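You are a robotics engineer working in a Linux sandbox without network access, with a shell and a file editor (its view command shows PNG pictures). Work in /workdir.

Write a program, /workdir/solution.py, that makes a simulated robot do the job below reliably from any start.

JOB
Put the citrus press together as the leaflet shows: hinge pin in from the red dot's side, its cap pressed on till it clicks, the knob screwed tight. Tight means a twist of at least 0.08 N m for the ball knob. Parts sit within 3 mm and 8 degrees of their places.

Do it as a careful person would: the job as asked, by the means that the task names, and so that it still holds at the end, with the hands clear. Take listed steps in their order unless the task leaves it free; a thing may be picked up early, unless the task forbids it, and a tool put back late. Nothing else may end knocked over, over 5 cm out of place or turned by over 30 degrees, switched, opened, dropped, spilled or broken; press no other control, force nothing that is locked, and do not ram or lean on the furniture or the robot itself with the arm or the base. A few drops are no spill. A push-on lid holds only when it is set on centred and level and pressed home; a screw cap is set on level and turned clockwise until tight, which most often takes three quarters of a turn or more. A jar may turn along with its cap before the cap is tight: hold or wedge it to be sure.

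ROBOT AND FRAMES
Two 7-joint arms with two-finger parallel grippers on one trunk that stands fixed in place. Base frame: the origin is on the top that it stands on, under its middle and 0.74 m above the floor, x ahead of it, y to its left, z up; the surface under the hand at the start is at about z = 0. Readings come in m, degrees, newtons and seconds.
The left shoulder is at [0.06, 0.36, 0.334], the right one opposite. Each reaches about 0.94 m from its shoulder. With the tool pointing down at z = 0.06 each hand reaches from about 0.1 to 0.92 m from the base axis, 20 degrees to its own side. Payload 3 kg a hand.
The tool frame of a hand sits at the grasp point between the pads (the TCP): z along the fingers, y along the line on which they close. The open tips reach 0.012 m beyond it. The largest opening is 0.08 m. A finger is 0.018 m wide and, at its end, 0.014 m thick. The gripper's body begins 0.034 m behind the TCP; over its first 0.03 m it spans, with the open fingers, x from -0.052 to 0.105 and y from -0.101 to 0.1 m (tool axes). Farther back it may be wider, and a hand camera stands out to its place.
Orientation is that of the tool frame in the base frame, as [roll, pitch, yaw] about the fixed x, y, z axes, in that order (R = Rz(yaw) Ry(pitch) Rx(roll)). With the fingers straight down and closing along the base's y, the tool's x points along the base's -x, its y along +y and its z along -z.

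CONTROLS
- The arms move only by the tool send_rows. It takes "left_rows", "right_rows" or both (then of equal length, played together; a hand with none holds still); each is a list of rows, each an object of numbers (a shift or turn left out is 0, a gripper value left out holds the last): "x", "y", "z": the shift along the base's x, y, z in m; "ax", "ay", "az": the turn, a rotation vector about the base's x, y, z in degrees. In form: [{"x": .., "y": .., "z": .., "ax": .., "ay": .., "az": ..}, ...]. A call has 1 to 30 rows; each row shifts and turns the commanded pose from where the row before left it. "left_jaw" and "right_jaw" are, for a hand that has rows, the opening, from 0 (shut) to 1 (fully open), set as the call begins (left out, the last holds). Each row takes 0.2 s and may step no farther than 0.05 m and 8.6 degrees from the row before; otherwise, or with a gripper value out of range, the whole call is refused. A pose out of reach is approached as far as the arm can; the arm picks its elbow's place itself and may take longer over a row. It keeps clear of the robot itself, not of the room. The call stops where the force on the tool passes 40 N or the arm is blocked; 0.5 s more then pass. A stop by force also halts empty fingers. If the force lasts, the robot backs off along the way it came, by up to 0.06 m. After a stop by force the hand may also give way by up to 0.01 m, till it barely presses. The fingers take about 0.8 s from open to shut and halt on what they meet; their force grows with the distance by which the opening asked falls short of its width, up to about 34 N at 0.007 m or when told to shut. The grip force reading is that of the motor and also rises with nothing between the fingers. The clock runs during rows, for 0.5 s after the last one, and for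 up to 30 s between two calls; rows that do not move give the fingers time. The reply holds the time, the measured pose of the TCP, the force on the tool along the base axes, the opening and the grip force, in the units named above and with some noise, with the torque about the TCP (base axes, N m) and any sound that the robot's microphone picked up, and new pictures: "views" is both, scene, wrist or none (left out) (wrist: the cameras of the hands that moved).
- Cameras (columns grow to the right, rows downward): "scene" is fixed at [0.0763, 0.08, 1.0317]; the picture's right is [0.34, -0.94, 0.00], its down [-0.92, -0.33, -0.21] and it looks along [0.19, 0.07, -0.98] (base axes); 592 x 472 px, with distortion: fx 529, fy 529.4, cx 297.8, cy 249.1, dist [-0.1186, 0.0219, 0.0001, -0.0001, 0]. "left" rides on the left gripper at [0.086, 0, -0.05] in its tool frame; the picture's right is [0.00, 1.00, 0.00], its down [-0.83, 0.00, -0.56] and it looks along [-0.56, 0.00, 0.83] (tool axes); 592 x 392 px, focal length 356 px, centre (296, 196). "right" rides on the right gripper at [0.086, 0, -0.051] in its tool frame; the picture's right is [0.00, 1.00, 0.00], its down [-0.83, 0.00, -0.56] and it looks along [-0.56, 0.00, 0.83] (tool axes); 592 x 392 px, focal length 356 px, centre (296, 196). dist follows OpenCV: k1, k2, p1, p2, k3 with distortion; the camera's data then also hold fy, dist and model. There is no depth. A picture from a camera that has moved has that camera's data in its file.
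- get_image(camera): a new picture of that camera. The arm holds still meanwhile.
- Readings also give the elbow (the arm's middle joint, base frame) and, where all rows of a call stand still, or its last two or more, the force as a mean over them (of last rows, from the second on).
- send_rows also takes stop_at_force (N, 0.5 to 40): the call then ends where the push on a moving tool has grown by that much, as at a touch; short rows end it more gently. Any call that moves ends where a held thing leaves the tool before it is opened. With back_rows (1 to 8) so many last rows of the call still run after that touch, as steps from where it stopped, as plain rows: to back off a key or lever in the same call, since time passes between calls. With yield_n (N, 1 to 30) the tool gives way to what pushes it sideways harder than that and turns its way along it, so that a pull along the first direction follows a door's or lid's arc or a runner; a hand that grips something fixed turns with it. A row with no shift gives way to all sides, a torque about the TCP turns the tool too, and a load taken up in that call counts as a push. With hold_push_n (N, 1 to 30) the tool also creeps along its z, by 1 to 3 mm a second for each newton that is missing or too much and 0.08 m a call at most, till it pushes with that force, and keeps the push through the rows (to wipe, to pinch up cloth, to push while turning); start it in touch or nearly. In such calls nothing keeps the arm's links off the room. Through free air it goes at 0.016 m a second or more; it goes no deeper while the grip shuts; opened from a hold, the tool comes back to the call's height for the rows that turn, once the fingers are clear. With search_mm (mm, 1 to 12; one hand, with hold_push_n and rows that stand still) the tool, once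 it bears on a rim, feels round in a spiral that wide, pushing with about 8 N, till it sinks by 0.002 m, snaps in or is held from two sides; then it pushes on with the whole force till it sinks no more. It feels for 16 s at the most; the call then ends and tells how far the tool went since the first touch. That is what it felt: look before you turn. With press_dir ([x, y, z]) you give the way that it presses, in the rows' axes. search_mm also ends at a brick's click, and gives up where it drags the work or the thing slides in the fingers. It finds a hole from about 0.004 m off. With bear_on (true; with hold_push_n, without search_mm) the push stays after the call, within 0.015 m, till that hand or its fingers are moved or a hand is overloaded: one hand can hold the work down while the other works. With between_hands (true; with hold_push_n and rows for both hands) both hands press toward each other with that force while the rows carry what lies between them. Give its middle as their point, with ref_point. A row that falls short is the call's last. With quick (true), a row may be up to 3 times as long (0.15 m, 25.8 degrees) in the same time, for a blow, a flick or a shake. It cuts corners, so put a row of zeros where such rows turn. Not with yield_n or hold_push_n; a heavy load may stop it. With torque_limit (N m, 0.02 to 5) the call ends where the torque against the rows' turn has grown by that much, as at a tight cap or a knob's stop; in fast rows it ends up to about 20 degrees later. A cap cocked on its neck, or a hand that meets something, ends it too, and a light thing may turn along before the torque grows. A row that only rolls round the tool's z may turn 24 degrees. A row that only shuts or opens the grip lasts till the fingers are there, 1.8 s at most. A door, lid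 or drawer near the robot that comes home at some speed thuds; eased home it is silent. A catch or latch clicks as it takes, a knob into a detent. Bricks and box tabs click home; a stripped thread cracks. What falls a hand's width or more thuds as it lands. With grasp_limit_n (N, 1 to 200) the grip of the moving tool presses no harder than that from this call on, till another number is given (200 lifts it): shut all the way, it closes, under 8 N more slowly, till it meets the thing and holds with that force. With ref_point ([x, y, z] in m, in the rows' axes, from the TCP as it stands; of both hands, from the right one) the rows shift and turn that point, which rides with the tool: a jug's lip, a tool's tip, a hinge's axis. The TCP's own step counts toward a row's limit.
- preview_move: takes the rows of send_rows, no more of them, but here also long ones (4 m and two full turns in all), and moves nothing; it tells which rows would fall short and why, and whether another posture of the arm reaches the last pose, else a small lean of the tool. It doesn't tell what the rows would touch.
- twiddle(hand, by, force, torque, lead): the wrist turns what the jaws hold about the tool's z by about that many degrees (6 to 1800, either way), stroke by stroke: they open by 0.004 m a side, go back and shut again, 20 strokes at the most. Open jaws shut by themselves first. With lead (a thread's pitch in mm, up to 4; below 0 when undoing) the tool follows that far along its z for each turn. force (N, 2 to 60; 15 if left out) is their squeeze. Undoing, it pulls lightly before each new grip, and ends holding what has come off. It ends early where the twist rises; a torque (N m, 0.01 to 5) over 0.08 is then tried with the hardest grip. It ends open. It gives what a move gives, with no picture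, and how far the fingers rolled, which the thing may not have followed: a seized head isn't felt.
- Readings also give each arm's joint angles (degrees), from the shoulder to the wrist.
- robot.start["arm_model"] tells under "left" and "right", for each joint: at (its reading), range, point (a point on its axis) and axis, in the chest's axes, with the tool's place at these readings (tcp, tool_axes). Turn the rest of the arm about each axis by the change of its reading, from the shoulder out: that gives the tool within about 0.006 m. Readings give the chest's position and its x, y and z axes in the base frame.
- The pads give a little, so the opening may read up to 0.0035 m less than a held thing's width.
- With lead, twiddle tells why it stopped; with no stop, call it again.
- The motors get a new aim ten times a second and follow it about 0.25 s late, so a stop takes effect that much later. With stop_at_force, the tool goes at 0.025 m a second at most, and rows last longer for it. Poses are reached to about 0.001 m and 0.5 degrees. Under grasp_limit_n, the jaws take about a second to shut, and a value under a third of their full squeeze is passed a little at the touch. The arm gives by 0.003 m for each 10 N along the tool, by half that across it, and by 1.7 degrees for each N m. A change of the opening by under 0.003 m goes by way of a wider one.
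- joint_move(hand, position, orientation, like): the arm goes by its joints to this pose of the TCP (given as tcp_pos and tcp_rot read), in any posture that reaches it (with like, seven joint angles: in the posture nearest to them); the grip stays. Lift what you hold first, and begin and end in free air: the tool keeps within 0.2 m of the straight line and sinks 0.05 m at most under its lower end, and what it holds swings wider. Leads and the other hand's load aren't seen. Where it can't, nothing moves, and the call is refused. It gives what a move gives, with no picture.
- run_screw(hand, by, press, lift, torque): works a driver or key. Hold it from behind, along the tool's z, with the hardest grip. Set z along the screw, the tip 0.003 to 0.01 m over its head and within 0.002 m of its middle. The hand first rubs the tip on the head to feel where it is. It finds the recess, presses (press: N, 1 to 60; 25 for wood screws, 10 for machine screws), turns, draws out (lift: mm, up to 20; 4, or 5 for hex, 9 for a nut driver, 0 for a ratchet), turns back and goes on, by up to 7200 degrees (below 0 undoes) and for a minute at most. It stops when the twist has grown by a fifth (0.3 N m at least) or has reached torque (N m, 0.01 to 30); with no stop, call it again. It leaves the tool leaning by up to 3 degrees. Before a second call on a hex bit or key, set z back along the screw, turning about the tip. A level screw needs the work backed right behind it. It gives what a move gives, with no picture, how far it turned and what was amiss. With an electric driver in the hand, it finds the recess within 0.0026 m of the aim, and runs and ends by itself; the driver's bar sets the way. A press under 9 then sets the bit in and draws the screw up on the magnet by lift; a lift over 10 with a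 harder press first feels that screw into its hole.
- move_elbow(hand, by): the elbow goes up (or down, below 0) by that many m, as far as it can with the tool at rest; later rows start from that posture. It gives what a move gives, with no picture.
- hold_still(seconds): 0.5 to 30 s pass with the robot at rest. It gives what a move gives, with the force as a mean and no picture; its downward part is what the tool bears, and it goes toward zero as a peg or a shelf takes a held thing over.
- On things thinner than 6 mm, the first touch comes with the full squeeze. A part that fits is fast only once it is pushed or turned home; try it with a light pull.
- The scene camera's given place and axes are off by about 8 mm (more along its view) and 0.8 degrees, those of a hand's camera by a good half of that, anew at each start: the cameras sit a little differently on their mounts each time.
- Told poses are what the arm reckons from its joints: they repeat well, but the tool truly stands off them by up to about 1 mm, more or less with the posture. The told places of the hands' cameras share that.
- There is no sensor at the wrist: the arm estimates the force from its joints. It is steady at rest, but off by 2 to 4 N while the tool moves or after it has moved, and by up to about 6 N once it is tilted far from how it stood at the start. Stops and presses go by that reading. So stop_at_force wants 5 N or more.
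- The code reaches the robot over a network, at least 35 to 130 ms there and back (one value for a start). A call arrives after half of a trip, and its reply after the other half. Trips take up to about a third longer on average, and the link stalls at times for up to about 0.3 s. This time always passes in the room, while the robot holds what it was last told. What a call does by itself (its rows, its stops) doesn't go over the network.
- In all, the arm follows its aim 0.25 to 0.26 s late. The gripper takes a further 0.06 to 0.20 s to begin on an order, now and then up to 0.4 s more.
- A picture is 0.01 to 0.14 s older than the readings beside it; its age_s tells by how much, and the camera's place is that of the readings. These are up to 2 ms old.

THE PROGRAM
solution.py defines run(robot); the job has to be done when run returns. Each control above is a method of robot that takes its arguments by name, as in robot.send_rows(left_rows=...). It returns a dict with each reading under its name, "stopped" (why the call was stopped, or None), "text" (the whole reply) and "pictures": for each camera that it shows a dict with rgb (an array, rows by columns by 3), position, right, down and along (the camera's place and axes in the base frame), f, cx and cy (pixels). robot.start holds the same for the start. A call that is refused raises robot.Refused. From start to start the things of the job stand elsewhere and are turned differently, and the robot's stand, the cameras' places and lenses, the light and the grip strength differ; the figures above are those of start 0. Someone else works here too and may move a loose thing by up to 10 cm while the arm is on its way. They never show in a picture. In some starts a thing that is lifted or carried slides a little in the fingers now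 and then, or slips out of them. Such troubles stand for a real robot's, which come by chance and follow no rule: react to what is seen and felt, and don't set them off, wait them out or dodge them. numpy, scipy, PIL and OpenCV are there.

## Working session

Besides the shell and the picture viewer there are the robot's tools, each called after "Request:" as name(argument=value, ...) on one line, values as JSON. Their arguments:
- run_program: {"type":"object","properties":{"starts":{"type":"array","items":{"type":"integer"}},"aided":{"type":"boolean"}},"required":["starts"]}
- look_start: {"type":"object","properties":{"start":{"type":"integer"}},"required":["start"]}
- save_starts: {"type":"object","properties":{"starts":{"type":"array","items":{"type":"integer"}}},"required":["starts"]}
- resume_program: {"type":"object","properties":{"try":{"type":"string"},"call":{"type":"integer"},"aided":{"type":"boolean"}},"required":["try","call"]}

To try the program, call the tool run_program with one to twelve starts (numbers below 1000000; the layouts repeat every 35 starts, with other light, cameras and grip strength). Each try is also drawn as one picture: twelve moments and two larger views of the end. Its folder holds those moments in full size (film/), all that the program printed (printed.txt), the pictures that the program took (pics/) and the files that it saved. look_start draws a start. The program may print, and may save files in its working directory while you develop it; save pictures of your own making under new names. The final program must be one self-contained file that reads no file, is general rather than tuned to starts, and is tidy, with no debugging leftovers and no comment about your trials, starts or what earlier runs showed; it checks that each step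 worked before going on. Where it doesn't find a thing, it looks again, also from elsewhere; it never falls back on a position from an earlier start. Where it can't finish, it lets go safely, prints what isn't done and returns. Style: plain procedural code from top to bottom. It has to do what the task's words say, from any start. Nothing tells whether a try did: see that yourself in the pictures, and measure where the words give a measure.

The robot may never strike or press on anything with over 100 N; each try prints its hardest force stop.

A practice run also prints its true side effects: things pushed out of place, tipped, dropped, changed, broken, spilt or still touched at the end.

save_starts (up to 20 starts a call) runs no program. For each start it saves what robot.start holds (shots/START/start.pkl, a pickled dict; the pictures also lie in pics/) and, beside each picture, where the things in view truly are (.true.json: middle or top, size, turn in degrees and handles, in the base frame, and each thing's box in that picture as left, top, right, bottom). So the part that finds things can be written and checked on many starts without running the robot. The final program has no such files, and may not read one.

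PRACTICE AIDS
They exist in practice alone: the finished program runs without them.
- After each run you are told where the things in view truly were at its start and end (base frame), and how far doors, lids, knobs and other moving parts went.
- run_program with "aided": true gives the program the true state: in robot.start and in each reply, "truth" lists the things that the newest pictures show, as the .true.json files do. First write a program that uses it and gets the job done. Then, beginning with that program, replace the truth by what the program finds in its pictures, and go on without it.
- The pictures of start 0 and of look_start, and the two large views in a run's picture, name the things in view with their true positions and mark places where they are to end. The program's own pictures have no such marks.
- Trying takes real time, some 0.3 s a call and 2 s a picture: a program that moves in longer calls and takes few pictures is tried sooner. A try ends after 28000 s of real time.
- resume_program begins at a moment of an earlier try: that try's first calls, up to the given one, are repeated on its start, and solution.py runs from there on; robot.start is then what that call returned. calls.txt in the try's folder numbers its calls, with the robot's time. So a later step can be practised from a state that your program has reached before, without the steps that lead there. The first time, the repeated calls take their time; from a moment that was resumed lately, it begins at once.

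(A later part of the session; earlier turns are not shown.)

```bash
cd /workdir && cat dev/src/b_shapes.py dev/src/c_kin.py
```

```text
# ---------------------------------------------------------------- shapes of the parts, for the cameras

ALONG_X = (2, 0, 1)
ALONG_Y = (1, 2, 0)


def skin(rings):
    rings = np.array(rings, float)
    m, n = rings.shape[:2]
    a, b = [g.ravel() for g in np.meshgrid(np.arange(m - 1) * n, np.arange(n), indexing="ij")]
    c = (b + 1) % n
    faces = [np.column_stack([a + b, a + c, a + n + c]), np.column_stack([a + b, a + n + c, a + n + b])]
    return rings.reshape(-1, 3), np.vstack(faces)


def lathe(profile, sides=48, at=(0, 0, 0), axes=(0, 1, 2)):
    t = np.arange(sides) * 2 * np.pi / sides
    circle = np.column_stack([np.cos(t), np.sin(t)])
    points, faces = skin([level(circle * max(r, 0.01), z) for r, z in profile])
    return points[:, axes] + at, faces


def level(polygon, z):
    return np.column_stack([polygon, np.full(len(polygon), z)])


def prism(polygon, low, high, axes=(0, 1, 2)):
    polygon = np.array(polygon, float)
    core = polygon * 0.001 + polygon.mean(0) * 0.999
    points, faces = skin([level(core, low), level(polygon, low), level(polygon, high), level(core, high)])
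    return points[:, axes], faces


def block(x0, x1, y0, y1, z0, z1):
    return prism([(x0, y0), (x1, y0), (x1, y1), (x0, y1)], z0, z1)


def rounded(x0, x1, y0, y1, radii):
    corners = []
    for i, (x, y, sx, sy) in enumerate([(x1, y1, 1, 1), (x0, y1, -1, 1), (x0, y0, -1, -1), (x1, y0, 1, -1)]):
        r = radii[i]
        t = (i + np.linspace(0, 1, 6 if r else 1)) * np.pi / 2
        corners.append(np.column_stack([x + r * (np.cos(t) - sx), y + r * (np.sin(t) - sy)]))
    return np.vstack(corners)


def mesh(*pieces):
    """Joins pieces, and lists the edges that can show in a picture with the two faces at each."""
    points = np.vstack([p for p, _ in pieces])
    firsts = np.cumsum([0] + [len(p) for p, _ in pieces])
    faces = np.vstack([f + first for (_, f), first in zip(pieces, firsts)])
    normals = np.cross(points[faces[:, 1]] - points[faces[:, 0]], points[faces[:, 2]] - points[faces[:, 0]])
    normals /= np.linalg.norm(normals, axis=1, keepdims=True) + 1e-30
    edges = np.sort(np.vstack([faces[:, [0, 1]], faces[:, [1, 2]], faces[:, [2, 0]]]), 1)
    order = np.lexsort(edges.T)
    edges, owner = edges[order], order % len(faces)
    k = np.flatnonzero((edges[1:] == edges[:-1]).all(1))
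    edges, sides = edges[k], np.column_stack([owner[k], owner[k + 1]])
    bend = (normals[sides[:, 0]] * normals[sides[:, 1]]).sum(1)
    keep = (bend < 0.9999) & (np.linalg.norm(points[edges[:, 0]] - points[edges[:, 1]], axis=1) > 0.2)
    return dict(points=points, faces=faces, normals=normals, edges=edges[keep], sides=sides[keep],
                crease=bend[keep] < 0.8)


RING_Y, HINGE_Y, HINGE_Z, CHEEK_X = -16, 51.6, 149, 16.5
EYE_Y, EYE_Z, DOME_Y, STUD_Y = 88.2, 43, 20.6, -83.2
CHEEK = rounded(39.8, 63.5, 142, 159.6, [9, 7, 0, 0])
BALL = [(13.6 * np.cos(t), 15.9 + 13.6 * np.sin(t)) for t in np.radians(np.linspace(-34, 90, 11))]
PAD = rounded(-5.6, 12, -8.8, 8.8, [3.5, 0, 0, 3.5])
MESH = {
    "stand": mesh(prism(rounded(-54.8, 54.8, -75.7, 75.7, [26] * 4), 3, 10.5),
                  block(-15.9, 15.9, 40.2, 63.2, 10.5, 142),
                  prism(CHEEK, 8.5, CHEEK_X, ALONG_X), prism(CHEEK, -CHEEK_X, -8.5, ALONG_X),
                  lathe([(32.8, 91.7), (39.7, 91.7), (39.7, 99.5), (33.2, 99.5), (32.8, 91.71)], at=(0, RING_Y, 0)),
                  block(-11, 11, 23, 40.2, 88, 98.7)),
    "cup": mesh(lathe([(0, 0), (26.5, 0), (28.2, 61.5), (25.1, 61.5), (23.5, 3), (0, 3)])),
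    "funnel": mesh(lathe([(12.8, 0), (14, 0), (31.8, 9.8), (31.8, 18), (38, 18), (38, 32), (35.2, 32), (35.2, 21),
                          (29, 21), (29, 12.2), (12.81, 0.5), (12.8, 0.01)]),
                   block(37.5, 63.8, -6.9, 6.9, 22, 30.8)),
    "reamer": mesh(lathe([(0, 0), (34.6, 0), (34.6, 2.8), (20, 2.8), (20, 10), (18.8, 17), (15.1, 24), (9.2, 30),
                          (3.7, 34), (0, 36)])),
    "lever": mesh(block(-7.8, 7.8, -94.3, 83, 36.7, 48.8),
                  lathe([(0, -8), (6.4, -8), (6.4, 8), (0, 8)], 24, (0, EYE_Y, EYE_Z), ALONG_X),
                  lathe([(0, 0), (28.4, 0), (28.4, 14), (25.5, 23), (21, 30), (14.5, 36.7)], at=(0, DOME_Y, 0)),
                  lathe([(2.7, 48.8), (2.7, 61.7), (0, 61.7)], 16, (0, STUD_Y, 0))),
    "pin": mesh(lathe([(0, -27), (2, -27), (3, -25), (3, 15), (8, 15), (8, 26.8), (0, 26.8)], 32, axes=ALONG_X)),
    "cap": mesh(lathe([(0, -6.7), (7.8, -6.7), (7.8, 6.7), (3.6, 6.7), (3.6, -2), (0, -2)], 32, axes=ALONG_X)),
    "knob": mesh(lathe([(0, 0), (9.3, 0), (9.3, 5.8)] + BALL, 32)),
    "rest": mesh(block(-55, 55, -25, 25, 0, 7.2)),
    "pad": mesh(prism(PAD, 0, 9, ALONG_Y)),
}
PLACE = {
    "cup": flat(0, RING_Y, 0, 10.7),
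    "funnel": flat(0, RING_Y, 180, 81.5),
    "reamer": flat(0, RING_Y, 0, 102.5),
    "lever": shift(0, HINGE_Y - EYE_Y, HINGE_Z - EYE_Z),
    "pin": shift(CHEEK_X - 15, HINGE_Y, HINGE_Z),
    "cap": shift(-CHEEK_X - 7, HINGE_Y, HINGE_Z),
    "knob": shift(0, HINGE_Y - EYE_Y + STUD_Y, HINGE_Z + 6),
}


# ---------------------------------------------------------------- the arms

SIDE = {"left": 1, "right": -1}
OTHER = {"left": "right", "right": "left"}
LINKS = [(0, 333, 0), (0, 0, -90), (0, 316, 90), (82.5, 0, 90), (-82.5, 384, -90), (0, 0, 90), (88, 0, 90)]
WRIST_TO_TCP = 207
LOW = np.array([-164, -99, -164, 6, -164, -33, -209.0])
HIGH = np.array([164, 99, 164, 174, 164, 179, 119.0])
# Balls that cover an arm: joint frame, middle in that frame, radius.
ARM_BALLS = [(1, (0, 0, 55), 68), (1, (0, 0, -55), 68), (2, (0, 0, -210), 62), (2, (0, 0, -140), 60),
             (2, (0, 0, -70), 62), (3, (0, 0, 55), 62), (3, (0, 0, -55), 62), (3, (-60, 70, 0), 58),
             (4, (0, 0, -270), 60), (4, (0, 10, -210), 58), (4, (0, 70, -140), 42), (4, (0, 85, -70), 42),
             (4, (0, 75, 0), 52), (5, (0, 0, 0), 56), (5, (45, 0, 0), 48), (6, (0, 0, -35), 50), (6, (0, 0, 20), 48)]
BALL_RADII = np.array([r for _, _, r in ARM_BALLS])


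def turns(axis, angles):
    """Rotation matrices about the axis with that number; the angles are in radians."""
    i, j = (axis + 1) % 3, (axis + 2) % 3
    M = np.zeros(np.shape(angles) + (3, 3))
    M[..., axis, axis] = 1
    M[..., i, i] = M[..., j, j] = np.cos(angles)
    M[..., j, i] = np.sin(angles)
    M[..., i, j] = -M[..., j, i]
    return M


def joint_frames(hand, joints):
    """Origins and axes of the seven joints and of the tool, for each row of joint readings."""
    joints, s = np.atleast_2d(joints), -SIDE[hand]
    q = np.radians(joints * [s, 1, s, -1, s, -1, s] + [0, 0, 0, 0, 0, 180, 180])
    axes, origin, frames = np.tile(np.eye(3), (len(q), 1, 1)), np.array([60, -360 * s, 1.0]), []
    for i, (a, d, twist) in enumerate(LINKS):
        origin = origin + a * axes[:, :, 0]
        axes = axes @ turns(0, np.radians(twist))
        origin = origin + d * axes[:, :, 2]
        axes = axes @ turns(2, q[:, i])
        frames.append((origin, axes))
    return frames + [(origin + WRIST_TO_TCP * axes[:, :, 2], axes)]


def tool_poses(hand, joints):
    return [pose(p, axes) for p, axes in zip(*joint_frames(hand, joints)[-1])]


def arm_balls(hand, joints):
    frames = joint_frames(hand, joints)
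    return np.stack([frames[i][0] + frames[i][1] @ np.array(p, float) for i, p, _ in ARM_BALLS], 1)


def postures(hand, T):
    """All joint readings that reach a tool pose, with the last joint in steps of 3 degrees."""
    s, last = -SIDE[hand], np.arange(-207, 118, 3.0)
    R6 = T[:3, :3] @ turns(2, -np.radians(s * last + 180)) @ turns(0, -np.pi / 2)
    reach = np.array([60, -360 * s, 334]) - (T[:3, 3] - WRIST_TO_TCP * T[:3, 2] - 88 * R6[:, :, 0])
    upper, lower = np.hypot(82.5, 316), np.hypot(82.5, 384)
    bend = ((reach ** 2).sum(1) - upper ** 2 - lower ** 2) / (2 * upper * lower)
    q4 = -np.arccos(np.clip(bend, -1, 1)) - np.arctan2(82.5, 316) - np.arctan2(82.5, 384)
    v4 = np.array([82.5, -384, 0]) + turns(2, -q4) @ np.array([-82.5, -316, 0])
    v6 = np.einsum("nji,nj->ni", R6, reach)
    swing = v4[:, 1] / np.hypot(v6[:, 0], v6[:, 1])
    possible, found = (abs(bend) < 1) & (abs(swing) < 1), []
    for wrist in (1, -1):
        q6 = np.arctan2(v6[:, 0], v6[:, 1]) + wrist * np.arccos(np.clip(swing, -1, 1))
        w = np.einsum("nij,nj->ni", turns(2, q6), v6)
        q5 = np.arctan2(v4[:, 0], v4[:, 2]) - np.arctan2(w[:, 0], w[:, 2])
        R3 = R6 @ turns(2, -q6) @ turns(1, -q5) @ turns(2, -q4) @ turns(0, -np.pi / 2)
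        for e in (1, -1):
            q1, q3 = np.arctan2(e * R3[:, 1, 2], e * R3[:, 0, 2]), np.arctan2(e * R3[:, 2, 1], -e * R3[:, 2, 0])
            q2 = e * np.arccos(np.clip(R3[:, 2, 2], -1, 1))
            joints = (np.degrees(np.column_stack([s * q1, q2, s * q3, -q4, s * q5, np.pi - q6])) + 180) % 360 - 180
            joints = np.column_stack([joints, last])
            found.append(joints[possible & (joint_margin(joints) > 2)])
    return np.vstack(found)


def joint_margin(joints):
    return np.minimum(np.minimum(joints - LOW, HIGH - joints).min(-1), joints[..., 3] - 36)
```

```bash
cd /workdir && cat dev/src/d_plan.py dev/offline.py dev/t_cup.py
```

```text
# ---------------------------------------------------------------- room for the hand and the arm

def box(x0, x1, y0, y1, z0, z1):
    return (shift((x0 + x1) / 2, (y0 + y1) / 2, (z0 + z1) / 2),
            np.array([x1 - x0, y1 - y0, z1 - z0]) / 2, None)


def tube(x, y, inner, outer, z0, z1):
    return shift(x, y, (z0 + z1) / 2), np.array([outer, outer, (z1 - z0) / 2]), inner


def placed(T, solids):
    return [(T @ middle, half, inner) for middle, half, inner in solids]


LEAFLET_SLOPE, LEAFLET_LENGTH = 60, 305
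HULL = {
    "stand": [box(-55, 55, -76, 76, 0, 11), box(-17, 17, 39, 64, 0, 160), tube(0, RING_Y, 32, 40, 91, 100),
              box(-11, 11, 22, 40, 88, 99)],
    "cup": [tube(0, 0, 0, 28, 0, 62)],
    "funnel": [tube(0, 0, 0, 38, 0, 32), box(36, 64, -7, 7, 22, 31)],
    "reamer": [tube(0, 0, 0, 35, 0, 3), tube(0, 0, 0, 20, 0, 24), tube(0, 0, 0, 12, 0, 36)],
    "lever": [box(-8, 8, -95, 95, 36, 50), tube(0, DOME_Y, 0, 28, 0, 30), tube(0, STUD_Y, 0, 3, 40, 62)],
    "pin": [box(-27, 15, -3, 3, -3, 3), box(15, 27, -8, 8, -8, 8)],
    "cap": [box(-7, 7, -8, 8, -8, 8)],
    "knob": [tube(0, 0, 0, 14, 0, 30)],
    "rest": [box(-55, 55, -25, 25, 0, 7)],
}
TABLE = box(-400, 900, -1200, 1200, -400, 0)
FIXTURES = [box(-200, 100, -60, 60, 0, 170), box(-400, 45, -40, 40, 0, 900)]


def arm_foot(hand):
    y = 360 * SIDE[hand]
    return [tube(60, y, 0, 72, 0, 330), box(-100, 60, y - 98, y + 98, 0, 120), tube(60, y, 0, 98, 0, 25)]


def leaflet_hull(T):
    """The leaflet's frame lies in the middle of its lower edge; the room to its right is kept clear too."""
    board = placed(spin(y=-LEAFLET_SLOPE), [box(0, LEAFLET_LENGTH, -900, 212, -70, 2)])
    return placed(T, board + [box(230, 400, -1200, 1200, 0, 1200), box(100, 230, -900, 212, 0, 150)])


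def obstacles(hand, without=()):
    solids = [TABLE] + FIXTURES + arm_foot(OTHER[hand]) + leaflet_hull(job["at"]["leaflet"]) + job["clutter"]
    for name, T in job["at"].items():
        if name in HULL and name not in without:
            solids += placed(T, HULL[name])
    return solids


def clearance(points, solids, enough=60):
    """Distance of each point from the nearest solid, as far as it is under `enough`."""
    flat_points = points.reshape(-1, 3)
    least = np.full(len(flat_points), float(enough))
    low, high = flat_points.min(0) - enough, flat_points.max(0) + enough
    for T, half, inner in solids:
        span = abs(T[:3, :3]) @ half
        if (T[:3, 3] + span < low).any() or (T[:3, 3] - span > high).any():
            continue
        x, y, z = abs((flat_points - T[:3, 3]) @ T[:3, :3]).T
        if inner is None:
            a, b = x - half[0], y - half[1]
        else:
            r = np.hypot(x, y)
            a, b = r - half[0], inner - r if inner else -1 - r
        c = z - half[2]
        outside = np.sqrt(np.maximum(a, 0) ** 2 + np.maximum(b, 0) ** 2 + np.maximum(c, 0) ** 2)
        least = np.minimum(least, np.where(outside > 0, outside, -1))
    return least.reshape(points.shape[:-1])


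def cloud(solids, spacing=9):
    """Points on the outside of solids."""
    points = []
    for T, half, inner in solids:
        grid = np.stack(np.meshgrid(*[np.linspace(-1, 1, int(2 * h / spacing) + 2) for h in half]), -1).reshape(-1, 3)
        grid = grid[abs(grid).max(1) == 1]
        if inner is not None:
            grid[:, :2] *= (abs(grid[:, :2]).max(1) / (np.hypot(grid[:, 0], grid[:, 1]) + 1e-9))[:, None]
        points.append(apply(T, grid * half))
    return np.vstack(points)


FINGER = cloud([box(-9, 9, 0, 14, -6, 12), box(-10, 10, 7, 22, -20, -6), box(-10, 10, 12, 27, -34, -20)], 7)
GRIPPER = np.vstack([
    cloud([box(-20, 20, -102, 102, -103, -34), box(-53, -20, -18, 18, -80, -39)], 11),
    cloud(placed(shift(92, 0, -64) @ spin(y=-34), [box(-14, 14, -14, 14, -14, 14)])
          + placed(shift(30, 0, -95) @ spin(y=-24), [box(0, 55, -4, 4, -4, 4)]), 11),
    cloud([tube(0, 0, 0, 45, -165, -105), box(-8, 8, -104, -45, -126, -103)]
          + placed(spin(z=135), [box(40, 88, -22, 22, -146, -108)]), 20)])


def hand_points(gap):
    finger = FINGER + [0, gap / 2, 0]
    return np.vstack([finger, finger * [1, -1, 1], GRIPPER])


def room_along(path, points, solids, enough=30):
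    poses = path[:1]
    for A, B in zip(path, path[1:]):
        n = int(max(apart(A, B)[0] / 20, apart(A, B)[1] / 8)) + 1
        poses += [between(A, B, (i + 1) / n) for i in range(n)]
    return clearance(np.stack([apply(T, points) for T in poses]), solids, enough).min()


def arm_room(hand, joints, solids):
    """How far each posture keeps the arm from the solids, from its own foot and from itself."""
    balls = arm_balls(hand, joints)
    room = (clearance(balls[:, 2:], solids, 130) - BALL_RADII[2:]).min(1)
    room = np.minimum(room, (clearance(balls[:, 10:], arm_foot(hand), 130) - BALL_RADII[10:]).min(1))
    folded = np.linalg.norm(balls[:, 11:, None] - balls[:, None, :3], axis=3) - BALL_RADII[11:, None] - BALL_RADII[:3]
    return np.minimum(room, folded.min((1, 2)) + 15)


def squeeze_cost(room, least, ample):
    """Nothing for ample room, more and more toward the least room that will do, endless under it."""
    return np.where(room < least, np.inf, np.maximum((ample - room) / (ample - least), 0) ** 2)


def posture_cost(hand, joints, solids):
    elbow_height = joint_frames(hand, joints)[3][0][:, 2]
    return (4 * squeeze_cost(joint_margin(joints), 4, 20) + 3 * squeeze_cost(arm_room(hand, joints, solids), 8, 50)
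            + (660 - elbow_height) / 250 + (joints[:, 2] / 130) ** 2 + (joints[:, 4] / 150) ** 2)


def follow(hand, path, solids):
    """Cost of the arm's best way along tool poses, and its posture at the first of them."""
    first = joints = postures(hand, path[0])
    cost = posture_cost(hand, joints, solids) if len(joints) else []
    for T in path[1:]:
        options = postures(hand, T)
        if not len(options) or not len(joints):
            return np.inf, None
        nearest = options[((joints[:, None] - options) ** 2).sum(2).argmin(1)]
        jump, joints = abs(nearest - joints).max(1), nearest
        cost = np.maximum(cost, posture_cost(hand, joints, solids) + 3 * squeeze_cost(60 - jump, 15, 35))
    return (cost.min(), first[cost.argmin()]) if len(first) else (np.inf, None)


def choose(hand, options, gap, without, bound=np.inf):
    """The cheapest option. Each has a `path` of tool poses and a `cost`, and may name a `load` of points."""
    solids, points, best = obstacles(hand, without), hand_points(gap), None
    for option in sorted(options, key=lambda o: o["cost"]):
        cost, path = option["cost"], option["path"]
        if cost >= bound:
            break
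        cost += 4 * squeeze_cost(room_along(path, points, solids), 2, 16)
        if cost < bound and "load" in option:
            cost += 2 * squeeze_cost(room_along(path, option["load"], obstacles(hand, without + ["stand"])), 3, 16)
        if cost < bound:
            cost += 3 * squeeze_cost(room_along(path, points, arm_foot(hand), 50), 12, 40)
        if cost < bound:
            arm_cost, joints = follow(hand, path, solids)
            if cost + arm_cost < bound:
                bound = cost + arm_cost
                best = dict(option, cost=bound, joints=joints, hand=hand)
    return best

from sol import *
import layouts
NAME={'green press stand':'stand','juice cup':'cup','juice funnel':'funnel','reamer cone':'reamer','press lever':'lever','hinge pin':'pin','pin cap':'cap','ball knob':'knob','pin rest':'rest','citrus press leaflet':'leaflet'}
def from_truth(things):
    at={};T={NAME[t['name']]:t for t in things if t['name'] in NAME}
    for n,t in T.items():
        x,y,z=np.array(t['centre'])*1e3;yaw=t['yaw']
        if n=='funnel': at[n]=flat(x,y,yaw)@shift(-13)
        elif n=='pin': at[n]=flat(x,y,yaw-11,z)
        elif n=='cap': at[n]=flat(x,y,yaw-157,z)
        elif n=='leaflet': at[n]=flat(x,y,yaw+90)@shift(-96.5)
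        else: at[n]=flat(x,y,yaw)
    if 'rest' not in at and 'pin' in at: at['rest']=at['pin']@shift(-17.6,0,-20)
    return at
def setup(s):
    job.clear();job['at']=from_truth(layouts.truth(s).values());job['clutter']=[]
    if 'reamer' not in job['at']: job['at']['reamer']=flat(420,280)
from offline import *
import time
for s in layouts.STARTS:
    setup(s);t0=time.time();S=job['at']['stand'];out=[]
    for tilt,d,z in((55,8,36),(60,8,33),(65,7,33),(70,6,35)):
        G=tool((-d,0,z),0,tilt);best=None
        for hand in SIDE:
            opts=[]
            for az in range(-100,101,10):   # where the hand stands, from the front
                home=S@PLACE['cup']@spin(z=90+az)
                opts.append(dict(cost=0,az=az,path=[shift(z=80)@home@shift(-75)@G,home@shift(-75,0,9)@G,home@shift(-30,0,7)@G,home@shift(0,0,1)@G]))
            b=choose(hand,opts,66,['cup'])
            if b and(best is None or b['cost']<best['cost']): best=b
        pk=None
        for hand in SIDE:
            opts=[dict(cost=0,az=az,path=[T@shift(z=-55),T]) for az in range(0,360,15) for T in [job['at']['cup']@spin(z=az)@G]]
            b=choose(hand,opts,76,['cup'])
            if b and(pk is None or b['cost']<pk['cost']): pk=b
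        out.append('%d: %s pick %s'%(tilt,'%s %4d %4.1f'%(best['hand'][0],best['az'],best['cost']) if best else '     -     ','%s %4.1f'%(pk['hand'][0],pk['cost']) if pk else '  -   '))
    print('%2d'%s,' | '.join(out),'%.1fs'%(time.time()-t0))
```

```bash
cd /workdir && cat dev/vis.py dev/bundle.py dev/fit1.py dev/explore.py dev/base.py dev/layouts.py dev/montage.py solution.py; ls runs/*; ls shots/0 shots/0/pics
```

```text
import numpy as np, cv2, json
from scipy.spatial.transform import Rotation as Rot
def T_of(p=(0,0,0),R=np.eye(3)):
    T=np.eye(4);T[:3,:3]=R;T[:3,3]=p;return T
def rv(v): return Rot.from_rotvec(np.array(v,float),degrees=True).as_matrix()
def ap(T,P): return np.asarray(P)@T[:3,:3].T+T[:3,3]
def nudge(x): return T_of(np.array(x[:3])*1e-3,rv(x[3:6]))
def skin(rings):
    rings=np.array(rings,float);m,n=rings.shape[:2]
    a,b=np.meshgrid(np.arange(m-1),np.arange(n),indexing='ij');a=a.ravel();b=b.ravel();c=(b+1)%n
    F=np.vstack([np.column_stack([a*n+b,a*n+c,(a+1)*n+c]),np.column_stack([a*n+b,(a+1)*n+c,(a+1)*n+b])])
    return rings.reshape(-1,3),F
def lathe(profile,n=48,at=(0,0,0),axes=(0,1,2)):
    t=np.arange(n)*2*np.pi/n
    V,F=skin([np.column_stack([max(r,.01)*np.cos(t),max(r,.01)*np.sin(t),np.full(n,z)]) for r,z in profile])
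    return V[:,axes]+at,F
def prism(poly,lo,hi,axes=(0,1,2),at=(0,0,0)):
    poly=np.array(poly,float);c=poly.mean(0);core=c+(poly-c)*1e-3
    V,F=skin([np.column_stack([q,np.full(len(q),z)]) for q,z in((core,lo),(poly,lo),(poly,hi),(core,hi))])
    return V[:,axes]+at,F
def block(x0,x1,y0,y1,z0,z1): return prism([(x0,y0),(x1,y0),(x1,y1),(x0,y1)],z0,z1)
def rounded(x0,x1,y0,y1,radii,k=6):
    out=[]
    for i,((x,y,sx,sy),r) in enumerate(zip(((x1,y1,1,1),(x0,y1,-1,1),(x0,y0,-1,-1),(x1,y0,1,-1)),radii)):
        t=(i+np.linspace(0,1,k))*np.pi/2 if r else np.zeros(1)
        out.append(np.column_stack([x-sx*r+r*np.cos(t),y-sy*r+r*np.sin(t)]))
    return np.vstack(out)
def verts(pieces): return np.vstack([v for v,f in pieces])*1e-3
def solid(pieces):
    V=verts(pieces);off=np.cumsum([0]+[len(v) for v,f in pieces]);F=np.vstack([f+o for (v,f),o in zip(pieces,off)])
    N=np.cross(V[F[:,1]]-V[F[:,0]],V[F[:,2]]-V[F[:,0]]);N/=np.linalg.norm(N,axis=1,keepdims=True)+1e-30
    E=np.sort(np.vstack([F[:,[0,1]],F[:,[1,2]],F[:,[2,0]]]),1);own=np.tile(np.arange(len(F)),3)
    o=np.lexsort((E[:,1],E[:,0]));E=E[o];own=own[o];k=np.flatnonzero((E[1:]==E[:-1]).all(1))
    E,A,B=E[k],own[k],own[k+1];c=(N[A]*N[B]).sum(1);keep=(c<0.9999)&(np.linalg.norm(V[E[:,0]]-V[E[:,1]],axis=1)>2e-4)
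    return dict(V=V,F=F,N=N,E=E[keep],A=A[keep],B=B[keep],crease=c[keep]<0.8)
def project(view,C,P):
    Q=(P-C[:3,3])@C[:3,:3];return Q[:,:2]/np.maximum(Q[:,2:],1e-3)*view['f']+view['c'],Q[:,2]
def facing(m,T,C):
    eye=(C[:3,3]-T[:3,3])@T[:3,:3];return ((eye-m['V'][m['F'][:,0]])*m['N']).sum(1)>0
def hidden(view,C,P,scene,slack=0.0008):
    uv,z=project(view,C,P);out=np.zeros(len(P),bool)
    for m,T in scene:
        p,d=project(view,C,ap(T,m['V']));F=m['F'][facing(m,T,C)];F=F[(d[F]>0.01).all(1)]
        k=np.flatnonzero((uv>p.min(0)).all(1)&(uv<p.max(0)).all(1)&~out)
        if not len(k) or not len(F): continue
        M=np.concatenate([p[F],np.ones((len(F),3,1))],2);ok=abs(np.linalg.det(M))>0.05;F=F[ok]
        W=np.linalg.inv(M[ok]);q=np.column_stack([uv[k],np.ones(len(k))])
        b=[q@W[:,:,i].T for i in range(3)];i,j=np.nonzero((b[0]>0)&(b[1]>0)&(b[2]>0))
        depth=1/sum(b[n][i,j]/d[F[j,n]] for n in range(3));out[k[i[depth<z[k[i]]-slack]]]=True
    return out
def outline(view,C,m,T,others=(),step=4.):
    f=facing(m,T,C);a,b=f[m['A']],f[m['B']];k=(a!=b)|(a&m['crease']);E=m['E'][k];sil=(a!=b)[k]
    W=ap(T,m['V']);p,z=project(view,C,W);ok=(z[E]>0.02).all(1);E=E[ok];sil=sil[ok]
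    d=p[E[:,1]]-p[E[:,0]];L=np.linalg.norm(d,axis=1)+1e-9;cum=np.cumsum(L)
    s=np.arange(step/2,cum[-1] if len(cum) else 0,step);e=np.searchsorted(cum,s);t=(1-(cum[e]-s)/L[e])[:,None]
    E=E[e];P=W[E[:,0]]*(1-t)+W[E[:,1]]*t;uv,_=project(view,C,P);n=d[e][:,::-1]*[1,-1]/L[e,None]
    k=np.flatnonzero((uv>3).all(1)&(uv<view['size']-4).all(1));k=k[~hidden(view,C,P[k],[(m,T)]+list(others))]
    return dict(E=E[k],t=t[k],uv=uv[k],n=n[k],sil=sil[e][k])
def features(rgb):
    x=np.log(cv2.GaussianBlur(rgb.astype(np.float32),(0,0),0.7)+20)
    return np.dstack([x.mean(2),2*(x[...,0]-x[...,1]),1.5*(x[...,1]-x[...,2])])
def make_view(p):
    C=T_of(p['position'],Rot.from_matrix(np.column_stack([p['right'],p['down'],p['along']])).as_matrix())
    return dict(C=C,f=p['f'],c=np.array([p['cx'],p['cy']])-0.5,size=np.array(p['rgb'].shape[1::-1]),rgb=p['rgb'],feat=features(p['rgb']))
def load(fn):
    p=json.load(open(fn[:-4]+'.json'));p['rgb']=cv2.imread(fn)[:,:,::-1].copy();v=make_view(p);v['fn']=fn;v['hand']='left' if 'left' in fn[-10:] else 'right';return v
def sample(img,xy):
    return cv2.remap(img,xy[...,0].astype(np.float32),xy[...,1].astype(np.float32),cv2.INTER_LINEAR,borderMode=cv2.BORDER_REPLICATE)
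def find_edges(view,uv,n,sigma):
    s=np.arange(-np.ceil(2.5*sigma)-1.5,np.ceil(2.5*sigma)+1.6,0.5);tan=n[:,::-1]*[1,-1]
    prof=sum(sample(view['feat'],(uv+k*tan)[:,None]+s[None,:,None]*n[:,None]) for k in(-2,-1,0,1,2))/5
    g=np.linalg.norm(prof[:,3:]-prof[:,:-3],axis=2)/1.5;s=s[:-3]+0.75
    peak=(g[:,1:-1]>=g[:,:-2])&(g[:,1:-1]>g[:,2:])
    score=peak*g[:,1:-1]/(g[:,1:-1]+0.08)*np.exp(-0.5*(s[1:-1]/sigma)**2);j=score.argmax(1)+1;i=np.arange(len(uv))
    a,b,c=g[i,j-1],g[i,j],g[i,j+1];d=s[j]+0.25*np.clip((a-c)/np.minimum(a-2*b+c,-1e-9),-1,1)
    return d,(score.max(1)>0)*b*b/(b*b+0.05**2)
def draw(view,C,scene,k=1,crop=None,step=3):
    im=cv2.resize(view['rgb'],None,fx=k,fy=k,interpolation=cv2.INTER_CUBIC)
    for i,(m,T) in enumerate(scene):
        o=outline(view,C,m,T,scene[:i]+scene[i+1:],step)
        for u in o['uv']: cv2.circle(im,tuple(np.round(((u+0.5)*k-0.5)*16).astype(int)),14,(255,0,255),-1,cv2.LINE_AA,4)
    if crop is not None: im=im[crop[1]*k:crop[3]*k,crop[0]*k:crop[2]*k]
    return im
from shapes import *
import pickle
from PIL import Image
from montage import montage
def bundle(views,objs,shape_free,sigmas,X=None,verbose=True):
    # objs: name -> (kind, T, free dofs sigma6); views have 'grp' and 'see'
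    P={k:dict(v[1]) for k,v in SH.items()}
    prior={}
    for i,v in enumerate(views):
        for j in range(6): prior[('cam',v['grp'],j)]=4 if j<3 else .5; prior[('view',i,j)]=0.25 if j<3 else .04
        prior[('f',v['grp'])]=0.01
    for n,(k,T,sg) in objs.items():
        for j in range(6):
            if sg[j]: prior[('obj',n,j)]=sg[j]
    for k in shape_free:
        for q in P[k]: prior[('shape',k,q)]=2. if q!='ga' else 10
    keys=list(prior);X=dict(X or {});
    for k in keys: X.setdefault(k,0.)
    def cam(X,i): v=views[i];return v['C']@nudge([X[('cam',v['grp'],j)]+X[('view',i,j)] for j in range(6)])
    def pose(X,n): return objs[n][1]@nudge([X.get(('obj',n,j),0) for j in range(6)])
    def pieces(X,k): return SH[k][0]({q:P[k][q]+X.get(('shape',k,q),0) for q in P[k]})
    for v in views: v.setdefault('f0',v['f'])
    for sg in sigmas:
        M={k:solid(pieces(X,k)) for k in {o[0] for o in objs.values()}}
        dV={(k,q):verts(pieces({**X,('shape',k,q):X[('shape',k,q)]+.01},k)) for k in shape_free for q in P[k]}
        Js=[];rs=[];ws=[]
        for i,v in enumerate(views):
            v['f']=v['f0']*(1+X[('f',v['grp'])]);C=cam(X,i)
            for n in v['see']:
                k=objs[n][0];T=pose(X,n);o=outline(v,C,M[k],T,[(M[objs[m][0]],pose(X,m)) for m in v['see'] if m!=n],3)
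                ok=~((o['uv'][:,1]>298)&(abs(o['uv'][:,0]-296)>120));o={a:b[ok] for a,b in o.items()}
                if len(o['uv'])<5: continue
                d,w=find_edges(v,o['uv'],o['n'],sg)
                def pr(V,T,C,vv=v): return ((project(vv,C,ap(T,V[o['E'][:,0]]*(1-o['t'])+V[o['E'][:,1]]*o['t']))[0]-o['uv'])*o['n']).sum(1)/.01
                J=np.zeros((len(d),len(keys)),np.float32)
                for c,key in enumerate(keys):
                    if key[:2] in(('cam',v['grp']),('view',i)): J[:,c]=pr(M[k]['V'],T,cam({**X,key:X[key]+.01},i))
                    elif key[:2]==('obj',n): J[:,c]=pr(M[k]['V'],pose({**X,key:X[key]+.01},n),C)
                    elif key[:2]==('shape',k): J[:,c]=pr(dV[key[1:]],T,C)
                    elif key==('f',v['grp']): J[:,c]=pr(M[k]['V'],T,C,{**v,'f':v['f']+.01*v['f0']})
                Js.append(J);rs.append(d);ws.append(w)
        J=np.vstack(Js).astype(float);r=np.concatenate(rs);w=np.concatenate(ws);x=np.array([X[k] for k in keys]);pw=1/np.array([prior[k] for k in keys])**2;dx=np.zeros(len(keys))
        for it in range(4):
            e=r-J@dx;W=w/(1+(e/(0.6*sg))**2)**2/(4*max(sg,1)**2)
            H=(J*W[:,None]).T@J+np.diag(pw);dx=np.linalg.solve(H,J.T@(W*r)-pw*x)
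        for k,d in zip(keys,dx): X[k]+=d
        if verbose: print(sg,len(r),'inl %.2f'%((w*(abs(e)<0.7)).sum()/w.sum()),end='; ')
    sd=dict(zip(keys,np.sqrt(np.diag(np.linalg.inv(H)))))
    M={k:solid(pieces(X,k)) for k in {o[0] for o in objs.values()}}
    print()
    for g in {v['grp'] for v in views}: print('cam',g,np.round([X[('cam',g,j)] for j in range(6)],2),np.round([sd[('cam',g,j)] for j in range(6)],2),'f',round(X[('f',g)],4))
    for n in objs: print(n,np.round([X.get(('obj',n,j),0) for j in range(6)],2))
    for k in shape_free: print(k,' '.join('%s=%.1f%s'%(q,P[k][q]+X[('shape',k,q)],'?' if sd[('shape',k,q)]>.6 else '') for q in P[k]))
    return X,[(v,cam(X,i),[(M[objs[n][0]],pose(X,n)) for n in v['see']]) for i,v in enumerate(views)]
def show(res,out,cols=3,k=1):
    montage([Image.fromarray(draw(v,C,sc,k)) for v,C,sc in res],out,cols,1,[v['fn'][-24:] for v,_,_ in res])
def flat(x,y,yaw,z=0): return T_of([x,y,z],rv([0,0,yaw]))
from fit0 import *
import glob
fs=sorted(f for f in glob.glob('/workdir/runs/005_start28/pics/*.png') if '000_' not in f)
for f,s in zip(fs,['cup2 stand2','stand2','cup2 stand2','lever2 stand2','lever2','lever2','lever2','lever2','lever2','knob2 stand2 lever2']):
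    v=load(f);v['grp']=v['hand'][0]+'28';v['see']=s.split();views.append(v)
objs.update(cup2=('cup',flat(.336,.344,0),R),stand2=('stand',flat(.398,.178,-2),F),lever2=('lever',flat(.19,.118,-40),F),knob2=('knob',flat(.364,-.082,0),R))
if __name__=='__main__':
  X,res=bundle(views,objs,[],[12,12,8,8,6,6,4,4],verbose=False)
  X,res=bundle(views,objs,list(SH),[5,4,4,3,3,2,2,1.5,1.5,1,1],X,verbose=False)
  pickle.dump(X,open('X1.pkl','wb'))
  ims=[draw(*res[4],2,(0,0,400,270),5),draw(*res[0],3,(160,20,427,200),7),draw(*res[24],2,(190,40,590,310),6),draw(*res[23],2,(0,40,400,310),6),draw(*res[12],3,(170,80,437,260),7),draw(*res[9],3,(170,80,437,260),7)]
  montage([Image.fromarray(i) for i in ims],'m1.png',2,1,range(6))
import sys; sys.path.insert(0,'/workdir/dev')
from base import *
import kin
def jm(h,p,R):
    J=kin.ik(h,p,R)
    if not len(J): print('no ik');return False
    cur=np.array(G.r[h+'_joint angles'])
    F=kin.frames(h,J)
    m=np.minimum(J-kin.LO,kin.HI-J).min(1)
    cost=np.abs(J[:,2])*1.0+np.abs(J[:,0])*0.3-np.minimum(m,15)*8+np.abs(J[:,4])*0.2-F[3][0][:,2]*300
    j=J[cost.argmin()]
    try: G.r=G.robot.joint_move(hand=h,position=[float(x) for x in p],orientation=[float(x) for x in torpy(R)],like=[float(x) for x in j])
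    except G.robot.Refused as e: print('refused',e);return False
    print('jm',np.round(j),G.r[h+'_joint angles'],G.r['stopped'],G.r['t'])
    return True
def view(h,t,d,az,el,name):
    p,R=campose(t,d,az,el)
    if not len(kin.ik(h,p,R)): print('no ik',name,az,el);return
    p0,R0=pose(h)
    if p0[2]<0.27: go(h,[p0[0],p0[1],0.28])
    if jm(h,np.array([p[0],p[1],max(p[2],0.28)]),R):
        go(h,p,R,views='wrist');print('VIEW',name,az,el,d)
import numpy as np
from scipy.spatial.transform import Rotation as Rot
def rpy(a): return Rot.from_euler('xyz',a,degrees=True).as_matrix()
def torpy(R): return Rot.from_matrix(R).as_euler('xyz',degrees=True)
def rv(v): return Rot.from_rotvec(np.array(v,float),degrees=True).as_matrix()
def unit(v): v=np.array(v,float); return v/np.linalg.norm(v)
def frame(z,x):
    z=unit(z); x=unit(np.array(x,float)-z*np.dot(x,z)); return np.column_stack([x,np.cross(z,x),z])
DOWN=frame([0,0,-1],[-1,0,0])
class G: pass
def init(robot):
    G.robot=robot; G.r=robot.start
def pose(h): return np.array(G.r[h+'_tcp_pos']),rpy(G.r[h+'_tcp_rot'])
def go(h,p,R=None,step=0.03,astep=8,**kw):
    p0,R0=pose(h)
    if R is None: R=R0
    d=np.array(p)-p0; w=Rot.from_matrix(R@R0.T).as_rotvec(degrees=True)
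    n=int(max(1,np.ceil(np.linalg.norm(d)/step),np.ceil(np.linalg.norm(w)/astep)))
    row=dict(zip(['x','y','z','ax','ay','az'],[float(v) for v in np.r_[d,w]/n]))
    while n>0:
        k=min(n,30); n-=k
        G.r=G.robot.send_rows(**{h+'_rows':[row]*k},**kw)
        if G.r['stopped']: print('STOP',G.r['stopped']); break
    p1,R1=pose(h)
    print(h,'at',np.round(p1,4),'err',np.round((p1-p)*1000,1),np.round(Rot.from_matrix(R@R1.T).magnitude()*57.3,1),G.r[h+'_joint angles'],G.r[h+'_ft_force'])
    return G.r
CAMP=np.array([0.086,0,-0.05]); CAMZ=unit([-0.562,0,0.827])
def campose(target,dist,az,el):
    # camera looks at target from distance dist; az: heading of the view, el: degrees below level
    a,e=np.radians([az,el])
    along=np.array([np.cos(a)*np.cos(e),np.sin(a)*np.cos(e),-np.sin(e)])
    right=np.array([-np.sin(a),np.cos(a),0])
    C=np.column_stack([right,np.cross(along,right),along])
    Ct=np.column_stack([[0,1,0],np.cross(CAMZ,[0,1,0]),CAMZ])
    R=C@Ct.T
    return np.array(target)-along*dist-R@CAMP,R
import json,pickle,numpy as np,glob
NAMES=['green press stand','juice cup','juice funnel','reamer cone','press lever','hinge pin','pin cap','ball knob','pin rest','citrus press leaflet']
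def truth(s):
    T={}
    for c in ('scene','left','right'):
        for t in json.load(open(f'/workdir/shots/{s}/pics/000_{c}.true.json'))['things']: T[t['name']]=t
    return T
def start(s): return pickle.load(open(f'/workdir/shots/{s}/start.pkl','rb'))
STARTS=[s for s in range(35) if s!=13]
if __name__=='__main__':
  for s in STARTS:
    T=truth(s); d=start(s)
    def f(n,y=True):
        if n not in T: return '      -       '
        t=T[n]; return '%4d,%4d'%(t['centre'][0]*1000,t['centre'][1]*1000)+(',%4d'%t['yaw'] if y else '')
    print('%2d'%s,'S',f(NAMES[0]),'C',f(NAMES[1],0),'F',f(NAMES[2]),'R',f(NAMES[3],0),'L',f(NAMES[4]),'P',f(NAMES[5]),'K',f(NAMES[7],0),'Lf',f(NAMES[9],0))
  for s in STARTS:
    d=start(s);p=d['pictures']
    print(s,np.round(d['left_tcp_pos'],2),np.round(d['right_tcp_pos'],2),'cam',np.round(p['scene']['position'],2),int(p['scene']['f']),p['scene']['rgb'].shape[:2],int(p['left']['f']),int(p['right']['f']),p['left']['rgb'].shape[:2],d['chest position'],d['arm_model']['left']['point'][0], 'dist' in p['left'])
import sys, numpy as np
from PIL import Image, ImageDraw
def montage(files, out, cols=3, scale=1.0, labels=None):
    ims=[Image.open(f).convert('RGB') if isinstance(f,str) else f for f in files]
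    w=max(i.width for i in ims); h=max(i.height for i in ims)
    w=int(w*scale);h=int(h*scale)
    rows=(len(ims)+cols-1)//cols
    M=Image.new('RGB',(w*cols,h*rows))
    for k,i in enumerate(ims):
        i=i.resize((int(i.width*scale),int(i.height*scale)),Image.LANCZOS)
        d=ImageDraw.Draw(i); d.text((3,3),str(labels[k]) if labels else (files[k][-28:] if isinstance(files[k],str) else ''),fill=(255,255,0))
        M.paste(i,((k%cols)*w,(k//cols)*h))
    M.save(out)
if __name__=='__main__':
    montage(sys.argv[4:],sys.argv[1],int(sys.argv[2]),float(sys.argv[3]))
import sys; sys.path.insert(0,'/workdir/dev')
from explore import *
import vis
def rows(h,L,**kw):
    G.r=G.robot.send_rows(**{h+'_rows':[dict(zip('xyz',[float(a)*1e-3 for a in d])) for d in L]},**kw)
def run(robot):
    init(robot);h='left';rng=np.random.default_rng(0);out=[]
    go('right',[0.35,-0.3,0.4])
    for P,R in(([0.40,0.15,0.25],rv([0,0,70])@DOWN),([0.38,0.45,0.22],rv([0,0,-100])@DOWN)):
        P=np.array(P);jm(h,P,R)
        e=lambda:(pose(h)[0]-P)*1e3
        out.append('jm %s'%np.round(e(),1))
        for name in('fast','slow','crawl','dither','wait'):
            E=[];A=[]
            for k in range(6):
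                d=unit(rng.normal(size=3)) if k<3 else np.array([0,0,1.])
                if name=='fast': L=[d*10,[0,0,0],[0,0,0],-d*10]
                if name=='slow': L=[d*6,[0,0,0]]+[-d]*6
                if name=='crawl': L=[d*4,[0,0,0]]+[-d*.25]*16
                if name=='dither':
                    pts=[d*6]+[np.array([np.cos(t*2.1),np.sin(t*2.1),np.cos(t*2.7)])*3*(1-t/14) for t in range(14)]+[np.zeros(3)];L=np.diff(np.vstack([np.zeros(3)]+pts),axis=0)
                if name=='wait': L=[d*10,[0,0,0],[0,0,0],-d*10]+[[0,0,0]]*15
                rows(h,L);E.append(e());A.append(Rot.from_matrix(R.T@pose(h)[1]).magnitude()*57.3)
            out.append('%s %s ang %.2f'%(name,' '.join('(%.1f %.1f %.1f)'%tuple(x) for x in E),np.mean(A)))
        off=np.zeros(3);E=[]
        for k in range(8):
            c=-0.7*e();rows(h,[np.array([0,0,6.])+c,[0,0,0]]+[[0,0,-1]]*6);E.append(e())
        out.append('iter '+' '.join('(%.1f %.1f %.1f)'%tuple(x) for x in E));E=[]
        r=robot.get_image(camera=h);C=np.linalg.inv(vis.T_of(*pose(h)))@vis.make_view(r['pictures'][h])['C'];out.append(str((np.round(C[:3,3]*1e3,1),np.round(C[:3,2],4),list(r.keys())[:4])))
    for o in out: print(o)
runs/003_start5:
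calls.txt
film
film.png
pics
printed.txt
solution.py

runs/004_start0:
calls.txt
film
film.png
pics
printed.txt
solution.py

runs/005_start28:
calls.txt
film
film.png
pics
printed.txt
solution.py

runs/006_start0:
calls.txt
film
film.png
pics
printed.txt
solution.py

runs/007_start0:
calls.txt
film
film.png
pics
printed.txt
solution.py
shots/0:
pics
start.pkl

shots/0/pics:
000_left.json
000_left.png
000_left.true.json
000_right.json
000_right.png
000_right.true.json
000_scene.json
000_scene.png
000_scene.true.json
```

View /workdir/start0/pics/000_scene.png

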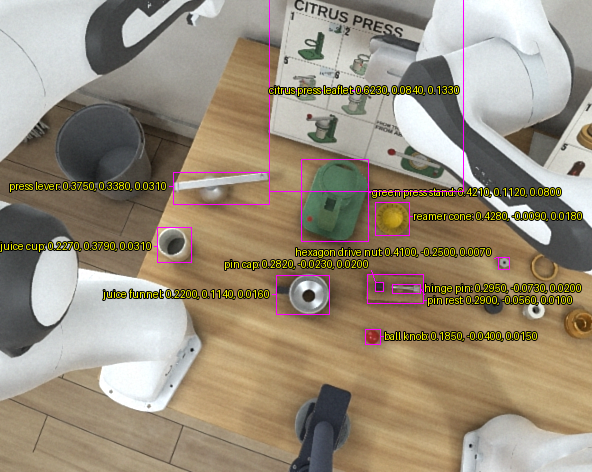

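```bash
cd /workdir && ls runs/004_start0/pics/*.png | wc -l; python3 dev/montage.py dev/m1.png 4 0.7 $(ls runs/004_start0/pics/*.png | grep -v 000_ | head -20); python3 dev/layouts.py | head -34
```

```text
21
 0 S  421, 112,  90 C  227, 379 F  220, 114, 100 R  428,  -9 L  375, 338,  25 P  295, -73, -64 K  185, -40 Lf  623,  84
 1 S  399, 197, -74 C  184, 393 F  415, 340,  95 R  217,  50 L  279, 391,   9 P  364,  -6, -57 K  261, 200 Lf  622, 243
 2 S  365, 420,-107 C  221, 410 F  316, 653, 171 R       -        L  107, 651, -67 P  309, 218, -84 K  122, 493 Lf  572, 438
 3 S  312, 269, 101 C  190, 416 F  348, 484, -18 R  160, 152 L  360, 385, -90 P  319,  48, -58 K  477, 210 Lf  624, 313
 4 S  381, 451, -86 C  372, 721 F  416, 605, 124 R  228, 374 L  179, 620, 143 P  437, 220, -71 K  262, 271 Lf  599, 469
 5 S  159, 153,  92 C   24, 190 F  379, 130,-106 R  404, -40 L  314, 326,  49 P  290, -34,-107 K  385,-200 Lf  559, 202
 6 S  234, 119, -80 C  223, 319 F  326, 368, 173 R  375,  77 L  366, 258, -95 P  336, -98, -81 K  393, 161 Lf  592,  87
 7 S  370,  81, -93 C  186, 336 F  349, 353,  16 R  198, -67 L  303, 236, -85 P  362, -91, -90 K   85, 182 Lf  565, 173
 8 S  352,  83, -89 C  163, 239 F  389, 333, -15 R  169, 133 L  339, 212,  77 P  240, -85, -92 K  380, -58 Lf  557,  45
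 9 S  426, 146, -91 C  178, 442 F  413, 357,   8 R  262, 110 L  368, 259, -93 P  460, -10, -72 K  221, -81 Lf  624, 190
10 S  346, 113, -42 C  196, 267 F  321, 325,  78 R  165, 161 L  420, 323, 175 P  297, -72, -69 K  384, -53 Lf  584, 204
11 S  260, 158,  73 C  197, 327 F  333, 393, -40 R  257,-118 L  360, 285, -90 P  378, -49, -54 K  193, -24 Lf  601, 224
12 S  213,  81, 154 C  281, 397 F  430, 365,-171 R  413,  87 L  329, 252, -94 P  433, -69, -74 K  304, -52 Lf  617, 183
14 S  335, 184, -77 C  199, 332 F  353, 334,  19 R  453,  52 L  171, 157, 166 P  349, -84, -58 K  339,-194 Lf  624, 140
15 S  395, 113,  80 C  153, 187 F  430, 349,-135 R  279,-138 L  360, 235, -90 P  386, -54,-111 K  166,  86 Lf  618, 104
16 S  372,  90, -83 C  351, 209 F  342, 336,-143 R  395,-109 L  151, 108,   3 P  263,-104,-100 K  105, -70 Lf  577, 147
17 S  414, 156, -76 C  320, 377 F  439, 343,-167 R  451, -11 L  159, 118,-149 P  294, -45, -85 K  493,-135 Lf  629, 183
18 S  430, 117,-173 C  312, 229 F  336, 348,-151 R  219,-158 L  203, 126, 171 P  297,   9, -85 K  412, -44 Lf  625, 198
19 S  413, 369, -71 C  264, 395 F  422, 602, 179 R  462, 142 L  238, 569, 140 P  355, 132, -70 K  265, 171 Lf  630, 330
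20 S  412, 136, -87 C  212, 387 F  374, 372, 122 R  236,  90 L  369, 261, -88 P  386, -80, -58 K  288, -26 Lf  610, 185
21 S  402, 120,   3 C  242, 189 F  302, 423, 158 R  400, -79 L  293, 300, -99 P  261, -51, -83 K  114, 184 Lf  580, 149
22 S  431, 348, -88 C  212, 497 F  220, 595, 175 R  298, 306 L  436, 519, 175 P  426, 112, -83 K  256, 207 Lf  626, 389
23 S  299,  91, 100 C  161,  69 F  357, 345,   2 R  138, -39 L  286, 233,  77 P  320, -86, -51 K  154, 230 Lf  553, 145
24 S  450,   3,  -2 C  228, 433 F  396, 270, -80 R  304, 134 L  229, 293, 124 P  319, -43, -90 K  107, 161 Lf  623, 203
25 S  406, 206,  -8 C  217, 403 F  478, 398,   6 R  463,  -5 L  257, 236,   5 P  275,  40, -96 K  174, 275 Lf  628, 122
26 S  402, 159, -95 C  197, 377 F  396, 346,  66 R  475, -82 L  191, 202,  18 P  344,  -3, -45 K  105,   9 Lf  633, 194
27 S  380, 349, -95 C  105, 519 F  443, 615,  95 R  228, 448 L  410, 489, -74 P  463, 163, -69 K  184, 188 Lf  626, 392
28 S  398, 178,  -2 C  336, 344 F  523, 443, -54 R  236, -85 L  190, 118, -40 P  372,  -6, -90 K  364, -82 Lf  605, 112
29 S  340, 118,  90 C  281, 381 F  396, 373, 165 R  154,  33 L  311, 268, -95 P  322, -43, -89 K  225, -59 Lf  576, 168
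30 S  397, 132,  92 C  285, 430 F  389, 398,  70 R  435, -50 L  313, 279, -82 P  243,  36, -79 K  281, 156 Lf  623, 242
31 S  394, 100, -81 C  131, 158 F  405, 336,-167 R  217,  -7 L  335, 212, -90 P  462, -78, -84 K  351,-122 Lf  626, 165
32 S  362, 124,  84 C  225, 363 F  362, 277,-108 R  392, -35 L  153, 224, -65 P  273, -69, -91 K  206,  36 Lf  579, 107
33 S  399, 374, -93 C  137, 569 F  341, 617, -28 R  213, 354 L  413, 498, -85 P  301, 207,-102 K  444,  92 Lf  628, 337
34 S  449, 192,   3 C  324, 601 F  150, 620, 161 R  360, 343 L  299, 499, -86 P  261, 240, -59 K  468, 429 Lf  629, 390Exception ignored on flushing sys.stdout:
BrokenPipeError: [Errno 32] Broken pipe
```

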